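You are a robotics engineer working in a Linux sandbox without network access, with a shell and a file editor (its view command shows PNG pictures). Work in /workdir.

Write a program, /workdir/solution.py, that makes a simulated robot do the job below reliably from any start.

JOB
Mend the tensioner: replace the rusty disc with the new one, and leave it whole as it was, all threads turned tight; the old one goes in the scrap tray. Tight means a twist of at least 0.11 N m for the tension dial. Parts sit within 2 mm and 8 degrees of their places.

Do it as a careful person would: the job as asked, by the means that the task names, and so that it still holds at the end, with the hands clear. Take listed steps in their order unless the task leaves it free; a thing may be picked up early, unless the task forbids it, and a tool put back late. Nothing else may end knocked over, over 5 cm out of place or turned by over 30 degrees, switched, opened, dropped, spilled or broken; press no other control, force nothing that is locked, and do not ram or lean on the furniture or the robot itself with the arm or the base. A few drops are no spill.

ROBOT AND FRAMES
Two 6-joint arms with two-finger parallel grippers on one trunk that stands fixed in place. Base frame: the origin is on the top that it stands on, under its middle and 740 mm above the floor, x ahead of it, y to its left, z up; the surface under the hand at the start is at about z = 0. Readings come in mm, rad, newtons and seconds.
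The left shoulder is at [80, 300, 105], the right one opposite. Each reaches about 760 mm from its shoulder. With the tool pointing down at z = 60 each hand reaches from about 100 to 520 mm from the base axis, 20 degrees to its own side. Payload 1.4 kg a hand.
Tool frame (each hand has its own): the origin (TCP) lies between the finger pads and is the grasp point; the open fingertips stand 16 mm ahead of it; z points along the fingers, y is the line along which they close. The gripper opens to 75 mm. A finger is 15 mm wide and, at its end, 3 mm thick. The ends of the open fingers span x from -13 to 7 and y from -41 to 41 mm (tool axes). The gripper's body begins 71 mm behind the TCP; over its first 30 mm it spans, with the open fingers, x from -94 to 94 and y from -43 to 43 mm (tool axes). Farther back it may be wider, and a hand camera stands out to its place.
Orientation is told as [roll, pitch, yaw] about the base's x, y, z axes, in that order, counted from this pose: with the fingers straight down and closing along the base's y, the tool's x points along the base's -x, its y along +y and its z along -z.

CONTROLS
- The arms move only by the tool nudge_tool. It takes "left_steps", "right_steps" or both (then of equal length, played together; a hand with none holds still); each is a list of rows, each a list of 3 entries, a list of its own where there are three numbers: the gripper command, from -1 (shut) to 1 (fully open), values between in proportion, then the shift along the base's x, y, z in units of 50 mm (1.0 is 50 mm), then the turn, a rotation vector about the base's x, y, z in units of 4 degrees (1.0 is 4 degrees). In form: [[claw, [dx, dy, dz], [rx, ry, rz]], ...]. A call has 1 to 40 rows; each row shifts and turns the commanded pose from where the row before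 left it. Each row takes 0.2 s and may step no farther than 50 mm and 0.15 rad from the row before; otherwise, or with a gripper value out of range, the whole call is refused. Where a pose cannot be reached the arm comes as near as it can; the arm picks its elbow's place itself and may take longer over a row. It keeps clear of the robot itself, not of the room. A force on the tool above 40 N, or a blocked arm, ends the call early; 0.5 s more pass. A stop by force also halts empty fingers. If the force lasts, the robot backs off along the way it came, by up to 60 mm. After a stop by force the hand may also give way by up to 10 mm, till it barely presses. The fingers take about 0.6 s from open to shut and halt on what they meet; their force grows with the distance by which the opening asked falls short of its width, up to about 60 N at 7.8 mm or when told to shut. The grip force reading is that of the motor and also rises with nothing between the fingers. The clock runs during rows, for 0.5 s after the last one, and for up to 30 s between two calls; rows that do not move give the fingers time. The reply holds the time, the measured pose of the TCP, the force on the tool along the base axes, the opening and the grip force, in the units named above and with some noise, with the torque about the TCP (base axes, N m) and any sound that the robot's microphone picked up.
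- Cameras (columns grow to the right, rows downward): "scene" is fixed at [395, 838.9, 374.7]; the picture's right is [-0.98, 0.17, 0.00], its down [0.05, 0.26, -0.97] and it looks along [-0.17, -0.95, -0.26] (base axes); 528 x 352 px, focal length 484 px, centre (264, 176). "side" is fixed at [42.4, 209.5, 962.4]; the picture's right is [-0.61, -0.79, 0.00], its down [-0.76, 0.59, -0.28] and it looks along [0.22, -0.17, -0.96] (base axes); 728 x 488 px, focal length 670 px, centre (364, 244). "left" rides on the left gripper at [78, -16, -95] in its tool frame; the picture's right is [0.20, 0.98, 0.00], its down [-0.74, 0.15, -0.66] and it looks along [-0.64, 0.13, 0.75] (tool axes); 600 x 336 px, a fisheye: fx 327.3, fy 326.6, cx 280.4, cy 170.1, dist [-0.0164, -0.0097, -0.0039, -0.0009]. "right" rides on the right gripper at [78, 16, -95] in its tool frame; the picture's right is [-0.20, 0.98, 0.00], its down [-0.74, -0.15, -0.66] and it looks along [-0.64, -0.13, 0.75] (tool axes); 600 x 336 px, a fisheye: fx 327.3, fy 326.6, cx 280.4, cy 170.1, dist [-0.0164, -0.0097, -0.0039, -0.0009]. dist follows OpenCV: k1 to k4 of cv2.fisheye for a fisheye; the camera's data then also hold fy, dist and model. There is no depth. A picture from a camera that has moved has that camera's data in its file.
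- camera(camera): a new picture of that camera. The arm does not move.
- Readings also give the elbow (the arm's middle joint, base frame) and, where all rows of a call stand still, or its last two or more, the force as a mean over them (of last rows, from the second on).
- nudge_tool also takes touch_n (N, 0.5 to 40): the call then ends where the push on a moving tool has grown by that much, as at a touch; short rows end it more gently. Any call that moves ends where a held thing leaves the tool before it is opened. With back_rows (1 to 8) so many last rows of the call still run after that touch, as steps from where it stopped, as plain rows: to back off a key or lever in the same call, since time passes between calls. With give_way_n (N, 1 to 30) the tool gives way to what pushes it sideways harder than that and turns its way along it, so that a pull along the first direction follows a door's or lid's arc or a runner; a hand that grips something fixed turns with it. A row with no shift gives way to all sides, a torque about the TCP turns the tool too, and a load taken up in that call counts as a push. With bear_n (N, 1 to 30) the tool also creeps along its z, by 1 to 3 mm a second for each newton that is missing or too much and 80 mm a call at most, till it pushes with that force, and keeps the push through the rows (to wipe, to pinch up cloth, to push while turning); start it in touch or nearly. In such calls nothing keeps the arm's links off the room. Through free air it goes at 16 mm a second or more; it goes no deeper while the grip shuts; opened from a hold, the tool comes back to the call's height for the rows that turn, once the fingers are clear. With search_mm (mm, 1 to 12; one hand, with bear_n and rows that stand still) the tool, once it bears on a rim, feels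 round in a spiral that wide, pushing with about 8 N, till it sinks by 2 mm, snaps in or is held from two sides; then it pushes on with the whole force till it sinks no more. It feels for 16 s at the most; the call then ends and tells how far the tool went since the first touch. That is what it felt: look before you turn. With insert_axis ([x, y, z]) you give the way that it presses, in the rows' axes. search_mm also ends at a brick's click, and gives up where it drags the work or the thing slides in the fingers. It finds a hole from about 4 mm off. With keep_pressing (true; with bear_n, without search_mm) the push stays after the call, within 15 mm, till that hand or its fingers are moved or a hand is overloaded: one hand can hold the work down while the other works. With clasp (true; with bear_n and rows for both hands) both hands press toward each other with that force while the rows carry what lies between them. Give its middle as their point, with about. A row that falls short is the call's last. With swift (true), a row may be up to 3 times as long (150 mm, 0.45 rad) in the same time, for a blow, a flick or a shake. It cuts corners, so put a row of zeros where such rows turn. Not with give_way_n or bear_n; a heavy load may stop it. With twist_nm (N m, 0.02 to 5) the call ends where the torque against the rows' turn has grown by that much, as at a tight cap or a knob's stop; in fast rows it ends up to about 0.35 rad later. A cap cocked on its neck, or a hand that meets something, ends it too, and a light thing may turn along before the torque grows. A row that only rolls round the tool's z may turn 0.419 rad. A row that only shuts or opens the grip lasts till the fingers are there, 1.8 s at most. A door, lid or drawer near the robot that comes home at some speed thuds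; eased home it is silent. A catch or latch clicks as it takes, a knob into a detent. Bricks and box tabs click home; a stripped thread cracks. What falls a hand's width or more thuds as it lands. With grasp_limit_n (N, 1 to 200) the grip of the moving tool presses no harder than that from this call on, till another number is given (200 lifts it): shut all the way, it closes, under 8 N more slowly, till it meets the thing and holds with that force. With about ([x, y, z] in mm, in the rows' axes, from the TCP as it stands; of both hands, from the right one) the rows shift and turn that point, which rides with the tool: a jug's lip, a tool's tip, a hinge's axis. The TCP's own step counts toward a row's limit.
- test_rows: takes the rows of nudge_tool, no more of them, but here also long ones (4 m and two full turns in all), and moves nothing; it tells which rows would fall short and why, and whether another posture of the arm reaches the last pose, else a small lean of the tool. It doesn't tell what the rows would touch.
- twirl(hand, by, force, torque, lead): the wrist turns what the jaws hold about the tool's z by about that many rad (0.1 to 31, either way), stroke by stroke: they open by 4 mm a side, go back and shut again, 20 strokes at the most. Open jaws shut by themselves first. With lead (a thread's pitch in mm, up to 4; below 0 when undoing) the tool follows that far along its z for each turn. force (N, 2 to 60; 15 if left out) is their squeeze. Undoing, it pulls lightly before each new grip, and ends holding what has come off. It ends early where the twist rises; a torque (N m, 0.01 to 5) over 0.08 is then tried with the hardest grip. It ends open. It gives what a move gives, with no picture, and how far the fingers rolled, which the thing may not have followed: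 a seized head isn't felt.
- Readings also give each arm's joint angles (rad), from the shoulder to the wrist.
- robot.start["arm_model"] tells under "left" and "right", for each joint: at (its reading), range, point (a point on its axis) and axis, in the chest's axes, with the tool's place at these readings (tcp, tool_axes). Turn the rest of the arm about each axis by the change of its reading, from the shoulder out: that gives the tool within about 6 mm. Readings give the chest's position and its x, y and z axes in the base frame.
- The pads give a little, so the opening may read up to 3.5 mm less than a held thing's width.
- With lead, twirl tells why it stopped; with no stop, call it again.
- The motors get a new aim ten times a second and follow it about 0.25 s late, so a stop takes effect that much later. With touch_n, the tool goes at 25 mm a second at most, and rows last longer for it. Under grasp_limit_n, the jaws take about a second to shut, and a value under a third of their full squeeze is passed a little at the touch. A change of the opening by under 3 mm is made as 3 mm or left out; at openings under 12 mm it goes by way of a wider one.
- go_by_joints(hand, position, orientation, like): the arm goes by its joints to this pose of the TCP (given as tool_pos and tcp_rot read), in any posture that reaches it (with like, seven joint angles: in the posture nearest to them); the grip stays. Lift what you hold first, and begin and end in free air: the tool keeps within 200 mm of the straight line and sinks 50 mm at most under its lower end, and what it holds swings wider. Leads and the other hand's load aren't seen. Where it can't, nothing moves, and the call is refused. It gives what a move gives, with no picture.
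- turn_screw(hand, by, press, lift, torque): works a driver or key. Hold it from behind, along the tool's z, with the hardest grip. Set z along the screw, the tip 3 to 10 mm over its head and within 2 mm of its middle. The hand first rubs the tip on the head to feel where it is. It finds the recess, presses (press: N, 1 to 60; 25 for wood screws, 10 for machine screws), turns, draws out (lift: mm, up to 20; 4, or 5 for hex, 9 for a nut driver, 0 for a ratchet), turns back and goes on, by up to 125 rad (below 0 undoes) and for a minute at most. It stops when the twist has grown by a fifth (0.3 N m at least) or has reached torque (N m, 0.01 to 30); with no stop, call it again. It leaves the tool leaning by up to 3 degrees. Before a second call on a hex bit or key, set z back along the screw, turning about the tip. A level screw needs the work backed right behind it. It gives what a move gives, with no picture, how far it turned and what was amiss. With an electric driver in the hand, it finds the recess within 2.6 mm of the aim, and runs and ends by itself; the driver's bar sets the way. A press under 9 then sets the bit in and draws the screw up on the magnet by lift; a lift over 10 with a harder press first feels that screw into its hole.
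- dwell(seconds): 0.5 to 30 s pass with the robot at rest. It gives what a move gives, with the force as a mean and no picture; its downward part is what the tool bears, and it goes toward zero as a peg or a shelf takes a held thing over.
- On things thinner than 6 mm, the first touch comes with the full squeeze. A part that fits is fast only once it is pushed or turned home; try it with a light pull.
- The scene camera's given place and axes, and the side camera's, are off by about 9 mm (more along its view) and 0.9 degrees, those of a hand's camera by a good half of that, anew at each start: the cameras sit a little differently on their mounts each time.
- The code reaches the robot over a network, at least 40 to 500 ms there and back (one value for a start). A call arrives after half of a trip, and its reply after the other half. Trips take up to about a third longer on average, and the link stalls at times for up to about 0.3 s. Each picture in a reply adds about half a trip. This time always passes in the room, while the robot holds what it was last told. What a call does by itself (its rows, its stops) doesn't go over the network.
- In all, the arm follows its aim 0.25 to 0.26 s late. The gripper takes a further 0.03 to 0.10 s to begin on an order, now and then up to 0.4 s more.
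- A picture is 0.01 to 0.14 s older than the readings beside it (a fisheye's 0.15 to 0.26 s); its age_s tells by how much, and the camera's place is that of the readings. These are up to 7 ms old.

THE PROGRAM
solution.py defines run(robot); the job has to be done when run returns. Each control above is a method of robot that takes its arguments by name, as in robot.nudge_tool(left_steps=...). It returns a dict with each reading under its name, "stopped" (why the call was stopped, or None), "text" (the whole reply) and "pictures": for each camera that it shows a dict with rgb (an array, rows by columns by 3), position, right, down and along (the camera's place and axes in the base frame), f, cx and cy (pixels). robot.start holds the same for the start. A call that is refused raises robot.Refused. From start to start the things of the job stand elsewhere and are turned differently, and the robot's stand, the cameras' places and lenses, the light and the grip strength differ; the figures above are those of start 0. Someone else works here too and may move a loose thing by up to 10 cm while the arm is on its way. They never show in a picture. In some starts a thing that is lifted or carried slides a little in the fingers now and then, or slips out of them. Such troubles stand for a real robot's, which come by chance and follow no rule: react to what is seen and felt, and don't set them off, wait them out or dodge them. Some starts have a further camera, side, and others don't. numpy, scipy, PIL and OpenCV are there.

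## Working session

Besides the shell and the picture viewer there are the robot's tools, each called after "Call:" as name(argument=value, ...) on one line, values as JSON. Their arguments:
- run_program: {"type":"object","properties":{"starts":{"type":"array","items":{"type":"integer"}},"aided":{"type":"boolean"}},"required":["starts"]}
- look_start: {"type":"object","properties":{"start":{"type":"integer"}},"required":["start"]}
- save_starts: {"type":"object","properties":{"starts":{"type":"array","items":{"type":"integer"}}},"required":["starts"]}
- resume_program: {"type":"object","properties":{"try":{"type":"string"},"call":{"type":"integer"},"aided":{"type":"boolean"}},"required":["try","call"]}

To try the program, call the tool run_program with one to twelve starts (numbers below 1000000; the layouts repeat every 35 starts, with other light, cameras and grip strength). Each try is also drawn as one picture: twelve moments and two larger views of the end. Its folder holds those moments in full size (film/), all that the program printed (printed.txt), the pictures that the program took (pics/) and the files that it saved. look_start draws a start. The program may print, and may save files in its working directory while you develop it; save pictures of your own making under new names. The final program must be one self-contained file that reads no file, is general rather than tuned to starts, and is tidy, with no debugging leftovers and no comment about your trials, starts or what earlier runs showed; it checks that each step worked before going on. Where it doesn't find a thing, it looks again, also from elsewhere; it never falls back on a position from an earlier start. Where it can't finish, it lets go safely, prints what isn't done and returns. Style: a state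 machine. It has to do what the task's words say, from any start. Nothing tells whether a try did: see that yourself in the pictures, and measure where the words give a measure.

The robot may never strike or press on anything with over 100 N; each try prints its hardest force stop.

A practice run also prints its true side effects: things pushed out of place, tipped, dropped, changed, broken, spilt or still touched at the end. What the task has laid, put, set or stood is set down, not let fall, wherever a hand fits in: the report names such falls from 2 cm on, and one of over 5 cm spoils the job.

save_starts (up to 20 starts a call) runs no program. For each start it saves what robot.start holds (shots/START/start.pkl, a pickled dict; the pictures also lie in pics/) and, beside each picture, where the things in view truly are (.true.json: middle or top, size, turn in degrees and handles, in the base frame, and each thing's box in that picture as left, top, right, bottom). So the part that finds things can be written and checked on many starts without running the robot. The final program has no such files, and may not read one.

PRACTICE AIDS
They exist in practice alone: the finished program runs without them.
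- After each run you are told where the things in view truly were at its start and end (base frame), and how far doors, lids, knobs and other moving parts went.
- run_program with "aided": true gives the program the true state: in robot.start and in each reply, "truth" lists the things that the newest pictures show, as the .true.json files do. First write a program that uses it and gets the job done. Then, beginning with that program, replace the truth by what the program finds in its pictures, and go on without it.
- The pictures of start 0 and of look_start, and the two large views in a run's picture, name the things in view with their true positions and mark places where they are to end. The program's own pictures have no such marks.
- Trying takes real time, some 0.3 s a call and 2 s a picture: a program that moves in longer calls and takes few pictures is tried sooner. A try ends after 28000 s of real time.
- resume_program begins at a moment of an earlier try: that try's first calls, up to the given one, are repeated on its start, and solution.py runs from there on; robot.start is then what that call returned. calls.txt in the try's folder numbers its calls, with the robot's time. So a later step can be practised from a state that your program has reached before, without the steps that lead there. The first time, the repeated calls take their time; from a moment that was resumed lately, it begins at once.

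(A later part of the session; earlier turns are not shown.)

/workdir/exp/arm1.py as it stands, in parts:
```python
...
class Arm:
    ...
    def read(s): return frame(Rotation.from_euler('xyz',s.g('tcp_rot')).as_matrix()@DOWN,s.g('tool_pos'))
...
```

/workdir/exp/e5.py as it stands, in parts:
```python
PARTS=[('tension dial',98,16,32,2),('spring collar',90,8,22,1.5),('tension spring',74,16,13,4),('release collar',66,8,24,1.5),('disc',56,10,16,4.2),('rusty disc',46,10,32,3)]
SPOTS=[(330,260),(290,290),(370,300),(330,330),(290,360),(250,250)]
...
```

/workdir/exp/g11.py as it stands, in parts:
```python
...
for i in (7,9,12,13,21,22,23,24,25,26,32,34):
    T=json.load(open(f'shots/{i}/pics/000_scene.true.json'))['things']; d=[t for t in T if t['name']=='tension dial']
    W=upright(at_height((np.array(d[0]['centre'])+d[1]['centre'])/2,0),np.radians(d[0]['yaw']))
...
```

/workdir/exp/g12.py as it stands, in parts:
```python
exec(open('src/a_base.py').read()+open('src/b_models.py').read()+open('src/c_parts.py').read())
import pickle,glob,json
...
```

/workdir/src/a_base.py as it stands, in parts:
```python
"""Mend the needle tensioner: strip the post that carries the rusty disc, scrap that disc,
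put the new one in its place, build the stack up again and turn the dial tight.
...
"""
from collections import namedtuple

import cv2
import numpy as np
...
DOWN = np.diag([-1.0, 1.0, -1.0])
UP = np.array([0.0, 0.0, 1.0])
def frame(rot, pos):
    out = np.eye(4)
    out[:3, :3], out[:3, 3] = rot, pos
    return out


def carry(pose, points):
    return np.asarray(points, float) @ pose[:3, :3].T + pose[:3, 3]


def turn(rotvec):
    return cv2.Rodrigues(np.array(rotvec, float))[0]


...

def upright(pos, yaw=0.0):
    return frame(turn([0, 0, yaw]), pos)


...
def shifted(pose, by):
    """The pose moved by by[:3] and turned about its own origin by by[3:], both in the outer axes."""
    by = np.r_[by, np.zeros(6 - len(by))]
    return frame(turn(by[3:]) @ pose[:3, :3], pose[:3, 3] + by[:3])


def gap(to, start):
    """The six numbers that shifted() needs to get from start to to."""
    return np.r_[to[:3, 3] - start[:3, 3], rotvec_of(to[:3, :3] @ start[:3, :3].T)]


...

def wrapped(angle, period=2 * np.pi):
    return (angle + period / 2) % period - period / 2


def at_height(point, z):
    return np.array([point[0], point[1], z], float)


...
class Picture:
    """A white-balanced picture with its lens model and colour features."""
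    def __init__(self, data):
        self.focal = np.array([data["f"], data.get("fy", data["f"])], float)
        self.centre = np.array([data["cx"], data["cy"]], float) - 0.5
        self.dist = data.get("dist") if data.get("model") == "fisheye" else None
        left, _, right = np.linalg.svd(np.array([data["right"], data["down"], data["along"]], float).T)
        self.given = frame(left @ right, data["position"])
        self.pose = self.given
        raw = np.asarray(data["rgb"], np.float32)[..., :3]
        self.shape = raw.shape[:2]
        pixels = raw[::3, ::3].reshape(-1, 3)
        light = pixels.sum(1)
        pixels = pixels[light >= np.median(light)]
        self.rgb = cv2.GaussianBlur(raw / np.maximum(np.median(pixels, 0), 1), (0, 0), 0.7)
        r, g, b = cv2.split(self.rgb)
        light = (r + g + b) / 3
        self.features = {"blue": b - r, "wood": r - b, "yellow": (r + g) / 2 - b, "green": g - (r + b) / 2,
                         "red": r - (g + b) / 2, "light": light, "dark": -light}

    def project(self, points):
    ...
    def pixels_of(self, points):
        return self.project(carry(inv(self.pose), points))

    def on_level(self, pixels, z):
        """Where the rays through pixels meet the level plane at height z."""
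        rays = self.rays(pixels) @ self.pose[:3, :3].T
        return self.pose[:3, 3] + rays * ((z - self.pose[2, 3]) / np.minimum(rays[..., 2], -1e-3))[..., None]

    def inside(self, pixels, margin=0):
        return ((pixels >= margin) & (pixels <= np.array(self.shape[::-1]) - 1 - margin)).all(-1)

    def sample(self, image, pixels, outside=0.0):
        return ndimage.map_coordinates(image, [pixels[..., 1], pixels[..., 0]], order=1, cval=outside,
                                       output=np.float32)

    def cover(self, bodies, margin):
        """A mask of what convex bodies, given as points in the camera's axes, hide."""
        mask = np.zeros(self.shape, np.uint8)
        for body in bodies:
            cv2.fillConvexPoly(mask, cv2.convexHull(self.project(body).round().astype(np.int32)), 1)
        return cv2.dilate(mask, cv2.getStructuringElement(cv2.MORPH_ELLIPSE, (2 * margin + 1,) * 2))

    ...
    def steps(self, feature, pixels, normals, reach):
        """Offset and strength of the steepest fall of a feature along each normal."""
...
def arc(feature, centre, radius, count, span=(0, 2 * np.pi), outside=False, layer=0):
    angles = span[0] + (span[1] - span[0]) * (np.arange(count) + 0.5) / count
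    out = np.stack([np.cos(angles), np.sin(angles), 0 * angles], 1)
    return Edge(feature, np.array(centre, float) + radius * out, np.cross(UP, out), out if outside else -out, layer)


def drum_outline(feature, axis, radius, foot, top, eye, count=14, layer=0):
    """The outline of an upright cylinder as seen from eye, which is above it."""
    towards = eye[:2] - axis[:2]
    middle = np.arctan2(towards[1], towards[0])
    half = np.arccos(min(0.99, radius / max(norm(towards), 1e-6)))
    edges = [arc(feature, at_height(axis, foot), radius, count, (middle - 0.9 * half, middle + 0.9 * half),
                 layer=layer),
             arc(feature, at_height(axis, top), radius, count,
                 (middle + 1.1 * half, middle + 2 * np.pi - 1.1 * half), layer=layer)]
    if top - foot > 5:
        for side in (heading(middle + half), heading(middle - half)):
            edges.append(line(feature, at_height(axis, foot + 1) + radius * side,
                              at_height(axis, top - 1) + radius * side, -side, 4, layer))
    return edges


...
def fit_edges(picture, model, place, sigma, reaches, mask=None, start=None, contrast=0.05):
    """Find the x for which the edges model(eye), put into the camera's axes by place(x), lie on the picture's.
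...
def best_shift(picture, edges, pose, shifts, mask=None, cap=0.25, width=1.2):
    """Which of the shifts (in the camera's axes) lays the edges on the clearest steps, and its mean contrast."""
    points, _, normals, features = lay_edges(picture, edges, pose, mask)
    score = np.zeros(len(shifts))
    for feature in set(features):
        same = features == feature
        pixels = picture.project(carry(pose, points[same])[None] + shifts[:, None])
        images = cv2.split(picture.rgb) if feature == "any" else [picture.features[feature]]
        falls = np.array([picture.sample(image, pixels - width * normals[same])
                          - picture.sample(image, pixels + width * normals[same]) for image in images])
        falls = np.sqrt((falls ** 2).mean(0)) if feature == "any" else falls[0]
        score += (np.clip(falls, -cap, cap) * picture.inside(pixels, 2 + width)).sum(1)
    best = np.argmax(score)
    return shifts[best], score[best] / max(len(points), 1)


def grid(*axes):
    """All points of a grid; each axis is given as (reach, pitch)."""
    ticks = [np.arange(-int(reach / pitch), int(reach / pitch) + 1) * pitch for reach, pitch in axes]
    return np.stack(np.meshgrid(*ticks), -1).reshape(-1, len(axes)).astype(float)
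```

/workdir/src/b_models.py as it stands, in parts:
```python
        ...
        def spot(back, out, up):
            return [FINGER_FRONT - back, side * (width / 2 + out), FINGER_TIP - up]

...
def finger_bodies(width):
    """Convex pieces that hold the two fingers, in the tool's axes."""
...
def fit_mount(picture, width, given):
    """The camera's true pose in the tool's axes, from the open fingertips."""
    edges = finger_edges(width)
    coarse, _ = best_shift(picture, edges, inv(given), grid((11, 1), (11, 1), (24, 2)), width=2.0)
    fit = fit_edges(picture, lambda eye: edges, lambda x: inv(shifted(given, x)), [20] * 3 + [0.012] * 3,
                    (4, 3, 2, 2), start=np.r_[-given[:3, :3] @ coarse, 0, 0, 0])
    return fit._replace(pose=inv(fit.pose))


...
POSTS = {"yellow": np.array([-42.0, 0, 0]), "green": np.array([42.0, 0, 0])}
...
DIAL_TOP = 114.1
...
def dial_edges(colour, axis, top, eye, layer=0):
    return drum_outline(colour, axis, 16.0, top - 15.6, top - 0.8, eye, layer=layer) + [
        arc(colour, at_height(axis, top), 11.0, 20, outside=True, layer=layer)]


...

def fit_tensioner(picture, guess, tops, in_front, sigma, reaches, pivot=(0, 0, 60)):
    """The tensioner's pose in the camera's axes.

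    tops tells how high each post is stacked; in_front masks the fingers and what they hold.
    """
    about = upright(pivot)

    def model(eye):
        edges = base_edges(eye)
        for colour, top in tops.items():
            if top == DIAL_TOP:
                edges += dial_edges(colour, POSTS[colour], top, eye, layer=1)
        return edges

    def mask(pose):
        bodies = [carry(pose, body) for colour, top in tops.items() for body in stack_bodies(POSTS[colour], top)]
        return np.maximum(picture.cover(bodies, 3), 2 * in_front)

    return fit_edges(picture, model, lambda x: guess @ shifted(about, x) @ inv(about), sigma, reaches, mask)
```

```bash
cd /workdir && cp -r src src_old && python3 - <<'EOF'
s=open('src/a_base.py').read()
s=s.replace('''from collections import namedtuple

''','''from collections import Counter, namedtuple
from enum import Enum, auto

''')
s=s.replace('''def upright(pos, yaw=0.0):''','''def nearest_rotation(matrix):
    left, _, right = np.linalg.svd(np.array(matrix, float))
    return left @ right


def upright(pos, yaw=0.0):''')
s=s.replace('''def wrapped(''','''def bearing(vector):
    return np.arctan2(vector[1], vector[0])


def apart(points, other):
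    """Level distance between points."""
    return norm((np.asarray(points) - other)[..., :2], axis=-1)


def wrapped(''')
s=s.replace('''        left, _, right = np.linalg.svd(np.array([data["right"], data["down"], data["along"]], float).T)
        self.given = frame(left @ right, data["position"])
        self.pose = self.given
''','''        self.pose = frame(nearest_rotation(np.transpose([data["right"], data["down"], data["along"]])),
                          data["position"])
''')
s=s.replace('''        self.shape = raw.shape[:2]
''','''        self.shape = raw.shape[:2]
        self.hidden = np.zeros(self.shape, np.uint8)
''')
s=s.replace('''        self.features = {"blue": b - r, "wood": r - b, "yellow": (r + g) / 2 - b, "green": g - (r + b) / 2,
                         "red": r - (g + b) / 2, "light": light, "dark": -light}
''','''        self.features = {"blue": b - r, "warm": r - b, "yellow": (r + g) / 2 - b, "green": g - (r + b) / 2,
                         "red": r - g, "light": light, "dark": -light}

    def tint(self, feature):
        """A colour feature, made independent of the brightness."""
        return self.features[feature] / (self.features["light"] + 0.05)
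''')
s=s.replace('''    def cover(self, bodies, margin):''','''    def shows(self, points):
        pixels = self.pixels_of(points)
        return self.inside(pixels, 2) & (self.sample(self.hidden, pixels) == 0)

    def blobs(self, mask, least):
        """The pixels of each patch of the mask that is not hidden and has at least so many."""
        count, labels, stats, _ = cv2.connectedComponentsWithStats((mask & (self.hidden == 0)).astype(np.uint8))
        return [np.argwhere(labels == i)[:, ::-1] for i in range(1, count) if stats[i, cv2.CC_STAT_AREA] >= least]

    def cover(self, bodies, margin):''')
s=s.replace('''    middle = np.arctan2(towards[1], towards[0])''','''    middle = bearing(towards)''')
s=s.replace('''"""Which of the shifts (in the camera's axes) lays the edges on the clearest steps, and its mean contrast."""''','''"""Which of the shifts (in the camera's axes) lays the edges on the clearest steps."""''')
s=s.replace('''    best = np.argmax(score)
    return shifts[best], score[best] / max(len(points), 1)
''','''    return shifts[np.argmax(score)]
''')
open('src/a_base.py','w').write(s)
s=open('src/b_models.py').read()
s=s.replace('coarse, _ = best_shift','coarse = best_shift')
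s=s.replace('''def fit_tensioner(picture, guess, tops, in_front, sigma, reaches, pivot=(0, 0, 60)):
    """The tensioner's pose in the camera's axes.

    tops tells how high each post is stacked; in_front masks the fingers and what they hold.
    """
    about = upright(pivot)
''','''def fit_tensioner(picture, guess, tops, rough=False):
    """The tensioner's pose in the camera's axes, near guess; tops tells how high each post is stacked."""
    about = upright([0, 0, 60])
    sigma, reaches = ([12] * 3 + [0.08] * 3, (25, 20, 15, 10, 6, 4, 3, 2)) if rough else (
        [3] * 3 + [0.015] * 3, (7, 4, 2, 2))
''')
s=s.replace("2 * in_front)","2 * picture.hidden)")
s=s.rstrip('\n')+'''


def find_tensioner(picture):
    """Fits of the tensioner to each pair of a yellow and a green patch that lie as far apart as its dials."""
    spots = {colour: [picture.on_level((blob.min(0) + blob.max(0)) / 2, DIAL_TOP - 6)
                      for blob in picture.blobs(picture.tint(colour) > least, 40)]
             for colour, least in (("yellow", 0.55), ("green", 0.25))}
    guesses = [upright(at_height((yellow + green) / 2, 0), bearing(green - yellow))
               for yellow in spots["yellow"] for green in spots["green"] if 60 < apart(yellow, green) < 115]
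    return [fit_tensioner(picture, inv(picture.pose) @ guess, dict.fromkeys(POSTS, DIAL_TOP), rough=True)
            for guess in guesses]


def rust_on(picture, middle):
    """How brown the near rim of the disc around middle looks."""
    towards = bearing(picture.pose[:3, 3] - middle)
    rim = arc("", middle, 16.0, 11, (towards - 0.9, towards + 0.9)).points
    rim = rim[picture.shows(rim)]
    return list(picture.sample(picture.tint("warm"), picture.pixels_of(rim)))


'''
open('src/b_models.py','w').write(s)
EOF
cat > src/c_parts.py <<'EOF'
# ---------------------------------------------------------------- the parts

ORIGIN = np.zeros(3)
POST_TOP = 108.0
THREAD = 4.0         # how far the dial travels on its thread
REST_TOP = 8.0
TRAY_FLOOR = 4.0

# seat: height of the underside on the post; width: where the fingers take it; clear: how far above the
# underside the fingertips stay; face: radius and height of a ring on it that shows its colour;
# colour: the bounds of some tints, or of the brightness, on that ring.
Part = namedtuple("Part", "name seat height radius width clear edges face colour")
STEEL = {"warm": (-0.2, 0.25), "green": (-0.1, 0.1)}


def hole(radius, z):
    return arc("any", [0, 0, z], radius, 12, outside=True)


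def white_collar_edges(eye):
    return drum_outline("any", ORIGIN, 11.0, 0.3, 7.8, eye, 16) + [hole(3.3, 8.0)]


def spring_edges(eye):
    return drum_outline("yellow", ORIGIN, 6.3, 0.7, 15.3, eye, 10)


def black_collar_edges(eye):
    return drum_outline("dark", ORIGIN, 12.0, 0.3, 7.7, eye, 16)


def upper_disc_edges(eye):
    return drum_outline("any", ORIGIN, 16.0, 1.0, 2.8, eye, 22)


def lower_disc_edges(eye):
    return drum_outline("any", ORIGIN, 16.0, 7.2, 9.0, eye, 22) + [hole(3.2, 10.0)]


def stack_of(colour):
    """What a post carries above its felt washer, from the bottom up."""
    return [
        Part("lower disc", 46, 10, 16, 32, 3.0, lower_disc_edges, (11, 10), STEEL),
        Part("upper disc", 56, 10, 16, 16, 5.3, upper_disc_edges, (13, 3), STEEL),
        Part("release collar", 66, 8, 12, 24, 1.5, black_collar_edges, (8, 8), {**STEEL, "light": (0, 0.55)}),
        Part("tension spring", 74, 16, 6.5, 13, 3.0, spring_edges, (4, 10), {"yellow": (0.35, 3)}),
        Part("spring collar", 90, 8, 11, 22, 1.5, white_collar_edges, (7.5, 8), {**STEEL, "light": (0.8, 3)}),
        Part("tension dial", 98, 16, 16, 32, 3.0, lambda eye: dial_edges(colour, ORIGIN, 16.1, eye), (13.5, 16),
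             {colour: (0.3, 3)})]


def rusty(disc):
    return disc._replace(name="rusty disc", colour={"warm": (0.35, 3), "red": (0.2, 1)})


def fit_part(picture, part, guess, sigma, moves=None, hidden=None):
    """The part's pose near guess, in the axes of picture.pose.

    sigma is for its place and its two tilts; the fit begins at the best of the moves, if there are any.
    """
    camera = inv(picture.pose)
    hidden = picture.hidden if hidden is None else hidden
    if moves is not None:
        shift = best_shift(picture, part.edges(inv(camera @ guess)[:3, 3]), camera @ guess,
                           moves @ camera[:3, :3].T, cap=0.15, width=1.6)
        guess = shifted(guess, shift @ camera[:3, :3])
    fit = fit_edges(picture, part.edges, lambda x: camera @ shifted(guess, x), sigma, (3, 2, 2),
                    lambda pose: hidden, contrast=0.025)
    return fit._replace(pose=shifted(guess, fit.x))


def looks_like(picture, part, spots):
    """At which of the spots the picture has the part's colour."""
    ring = spots[:, None] + arc("", [0, 0, part.face[1]], part.face[0], 8).points
    pixels = picture.pixels_of(ring)
    alike = picture.shows(ring)
    for feature, (low, high) in part.colour.items():
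        values = picture.sample(picture.features[feature] if feature == "light" else picture.tint(feature), pixels)
        alike &= (values > low) & (values < high)
    return alike.mean(1) > 0.6


def find_part(picture, part, near, reach, others=()):
    """Where the part stands within reach of near and on its level, away from the places of others; or None."""
    found = []
    for tile in grid((reach + 29, 60), (reach + 29, 60), (0, 1)):
        moves = grid((min(reach, 32), 1.5), (min(reach, 32), 1.5), (0, 1))
        spots = near + tile + moves
        likely = looks_like(picture, part, spots)
        for other in others:
            likely &= apart(spots, other) > 15
        if likely.any():
            fit = fit_part(picture, part, upright(near + tile), [3, 3, 0.3, 0.01, 0.01], moves[likely])
            if fit.share > 0.62 and fit.hits > 0.45 * sum(len(edge.points) for edge in part.edges(UP)):
                found.append(fit)
    return max(found, key=lambda fit: fit.share).pose[:3, 3] if found else None


def patches(picture, mask, z, sides):
    """Outlines, on the level z, of the patches of a mask whose two sides lie within these bounds."""
    outlines = [cv2.convexHull(picture.on_level(blob, z)[:, :2].astype(np.float32))
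                for blob in picture.blobs(mask, 150)]
    return [outline for outline in outlines if all(sides[0] < side < sides[1] for side in cv2.minAreaRect(outline)[1])]


def middle_of(outline, z):
    return at_height(cv2.minAreaRect(outline)[0], z)


def depth_in(outline, point):
    return cv2.pointPolygonTest(outline, (float(point[0]), float(point[1])), True)


def find_tray(picture):
    """The outline of what is seen of the red tray, or None."""
    return max(patches(picture, picture.tint("red") > 0.75, 14, (35, 170)), key=cv2.contourArea, default=None)


def find_rest(picture):
    """The outline of what is seen of the wooden rest, or None."""
    warm, red = picture.tint("warm"), picture.tint("red")
    wood = (warm > 0.3) & (warm < 0.85) & (red > 0.3 * warm) & (red < 0.65 * warm)
    return max(patches(picture, wood, REST_TOP, (40, 100)), key=cv2.contourArea, default=None)


def is_bare(picture, spot, radius):
    """Whether the picture shows nothing but the plain table around a spot."""
    points = spot + grid((radius, 1.5), (radius, 1.5), (0, 1))
    points = points[apart(points, spot) < radius]
    seen = picture.shows(points)
    pixels = picture.pixels_of(points[seen])
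    smooth = cv2.GaussianBlur(picture.features["light"], (0, 0), 1.2)
    marked = np.hypot(*np.gradient(smooth)) > 0.03
    marked |= (abs(picture.tint("warm")) > 0.25) | (smooth < 0.4)
    return seen.mean() > 0.5 and (picture.sample(marked.astype(np.uint8), pixels) > 0).sum() < 6


EOF
cat > src/d_arm.py <<'EOF'
# ---------------------------------------------------------------- the arm

FULL_OPEN = 75.0
LEVER = np.array([1, 1, 1, 200, 200, 200])   # weighs turns against shifts


class Arm:
    """One arm with its hand camera. Its poses are the true ones, as far as the pictures have shown them."""

    def __init__(self, robot, side):
        self.robot, self.side = robot, side
        model = robot.start["arm_model"][side]
        chest = frame(nearest_rotation(np.transpose(robot.start["chest axes"])), robot.start["chest position"])
        self.used = np.flatnonzero(norm(model["axis"], axis=1))
        axes = np.array(model["axis"])[self.used] @ chest[:3, :3].T
        self.axes = axes / norm(axes, axis=1)[:, None]
        self.pivots = carry(chest, model["point"])[self.used]
        self.zero = np.array(model["at"])[self.used]
        self.limits = np.array(model["range"])[self.used].T
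        self.tool = chest @ frame(nearest_rotation(np.transpose(model["tool_axes"])), model["tcp"])
        self.foot = at_height(self.pivots[0], 0)
        self.errors = np.zeros(9)       # of the six joint readings and of the foot's place
        self.sightings = []             # joint readings, and the true pose that went with them
        self.trim = np.zeros(6)         # what those errors left unexplained at the last sighting
        self.trim_place = self.foot
        self.mount = None               # the camera's pose in the tool's axes
        self.opening = FULL_OPEN
        self.note(robot.start)

    # ---- kinematics

    def chain(self, joints):
        """The tool's pose for these joint angles, and its derivatives."""
        moved, axes, pivots = np.eye(4), [], []
        for axis, pivot, angle in zip(self.axes, self.pivots, joints - self.zero):
            axes.append(moved[:3, :3] @ axis)
            pivots.append(carry(moved, pivot))
            rot = turn(axis * angle)
            moved = moved @ frame(rot, pivot - rot @ pivot)
        pose = moved @ self.tool
        return pose, np.hstack([np.cross(axes, pose[:3, 3] - np.array(pivots)), axes]).T

    def modelled(self, joints):
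        pose, slope = self.chain(joints + self.errors[:6])
        return shifted(pose, self.errors[6:]), slope

    def trim_at(self, pose):
        return self.trim * np.exp(-(apart(pose[:3, 3], self.trim_place) / 70) ** 2)

    def joints_for(self, pose, joints, margin=0.0):
        """Joint readings for a true pose, and whether they reach it."""
        goal = shifted(pose, -self.trim_at(pose))
        for _ in range(25):
            now, slope = self.modelled(joints)
            miss, slope = gap(goal, now) * LEVER, slope * LEVER[:, None]
            if norm(miss) < 0.05:
                return joints, True
            step = np.linalg.solve(slope.T @ slope + 25 * np.eye(6), slope.T @ miss)
            before, joints = joints, np.clip(joints + step / max(1, 2 * abs(step).max()),
                                             self.limits[0] + margin, self.limits[1] - margin)
            if abs(joints - before).max() < 1e-4:
                break
        return joints, False

    def reaches(self, pose):
        return self.joints_for(pose, self.zero, margin=0.02)[1]

    def azimuth(self, point):
        return bearing(point - self.foot)

    def calibrate(self, pose):
        """Add a sighting of the tool at this true pose, and find the errors that explain all sightings."""
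        self.sightings.append((self.joints, pose))
        prior = np.diag(0.5 / np.array([0.04] * 6 + [25.0] * 3))
        for _ in range(3):
            slopes, misses = [prior], [-prior @ self.errors]
            for joints, seen in self.sightings:
                now, slope = self.modelled(joints)
                slopes.append(np.hstack([slope, np.eye(6)[:, :3]]) * LEVER[:, None])
                misses.append(gap(seen, now) * LEVER)
            self.errors = self.errors + np.linalg.lstsq(np.vstack(slopes), np.concatenate(misses), rcond=None)[0]
        self.correct(pose)

    def correct(self, pose):
        """Take it that the tool is now at this pose."""
        self.trim, self.trim_place = gap(pose, self.modelled(self.joints)[0]), pose[:3, 3]

    # ---- readings

    def note(self, reply):
        self.reply = reply
        self.read = frame(Rotation.from_euler("xyz", reply[f"{self.side}_tcp_rot"]).as_matrix() @ DOWN,
                          reply[f"{self.side}_tool_pos"])
        joints = np.array(reply[f"{self.side}_joint angles"])[self.used]
        now, slope = self.chain(joints)
        self.joints = joints + np.linalg.lstsq(slope, gap(self.read, now), rcond=None)[0]
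        self.width = reply[f"{self.side}_grip_width"]

    @property
    def pose(self):
        pose = self.modelled(self.joints)[0]
        return shifted(pose, self.trim_at(pose))

    def picture(self):
        picture = Picture(self.robot.camera(camera=self.side)["pictures"][self.side])
        if self.mount is None:
            self.mount = inv(self.read) @ picture.pose
        self.place_camera(picture)
        return picture

    def place_camera(self, picture):
        picture.pose = self.pose @ self.mount
        picture.hidden = picture.cover([carry(inv(self.mount), body) for body in finger_bodies(self.width)], 2)

    # ---- moves

    def path(self, start, goal, pace):
        """Poses from start to goal that swing round the arm's foot, one for each row."""
        azimuths = [self.azimuth(pose[:3, 3]) for pose in (start, goal)]
        first, last = (inv(upright(self.foot, angle)) @ pose for angle, pose in zip(azimuths, (start, goal)))
        swing, change = wrapped(azimuths[1] - azimuths[0]), gap(last, first)
        length = np.hypot(norm(change[:3]), swing * max(first[0, 3], last[0, 3]))
        count = int(max(1, np.ceil(length / pace), np.ceil(norm(change[3:] + swing * UP) / 0.13)))
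        return [upright(self.foot, azimuths[0] + swing * i / count) @ shifted(first, change * i / count)
                for i in range(1, count + 1)]

    def rows(self, goals, pace, start=None):
        poses = [self.pose if start is None else start]
        for goal in goals:
            poses += self.path(poses[-1], goal, pace)
        joints, aims, rows = self.joints, [], []
        for pose in poses:
            joints = self.joints_for(pose, joints)[0]
            aims.append(self.chain(joints)[0])
        for before, after in zip(aims, aims[1:]):
            step = gap(after, before)
            count = int(max(norm(step[:3]) / 48, norm(step[3:]) / 0.145)) + 1
            rows += [self.row(step / count)] * count
        return rows

    def row(self, step=np.zeros(6)):
        return [2 * self.opening / FULL_OPEN - 1, (step[:3] / 50).tolist(), (np.degrees(step[3:]) / 4).tolist()]

    def nudge(self, rows, **options):
        """Play rows; tells whether they were stopped."""
        for first in range(0, len(rows), 40):
            self.note(self.robot.nudge_tool(**{f"{self.side}_steps": rows[first:first + 40]}, **options))
            if self.reply["stopped"]:
                return True
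        return False

    def move(self, *goals, pace=30.0, start=None, **options):
        """Go through the goals. The rows count from start, if given, and else from where the tool is."""
        return self.nudge(self.rows(goals, pace, start) + [self.row()], **options)

    def accepts(self, *goals):
        """Whether the robot can go through the goals without meeting its own body."""
        rows = self.rows(goals, 45.0)[:40]
        return "fall short" not in self.robot.test_rows(**{f"{self.side}_steps": rows})["text"]

    def open(self, width):
        self.opening = min(width, FULL_OPEN)
        self.nudge([self.row()])

    def shut(self, force):
        self.opening = 0.0
        self.nudge([self.row()], grasp_limit_n=force)


EOF
```

```text
(no output)
```

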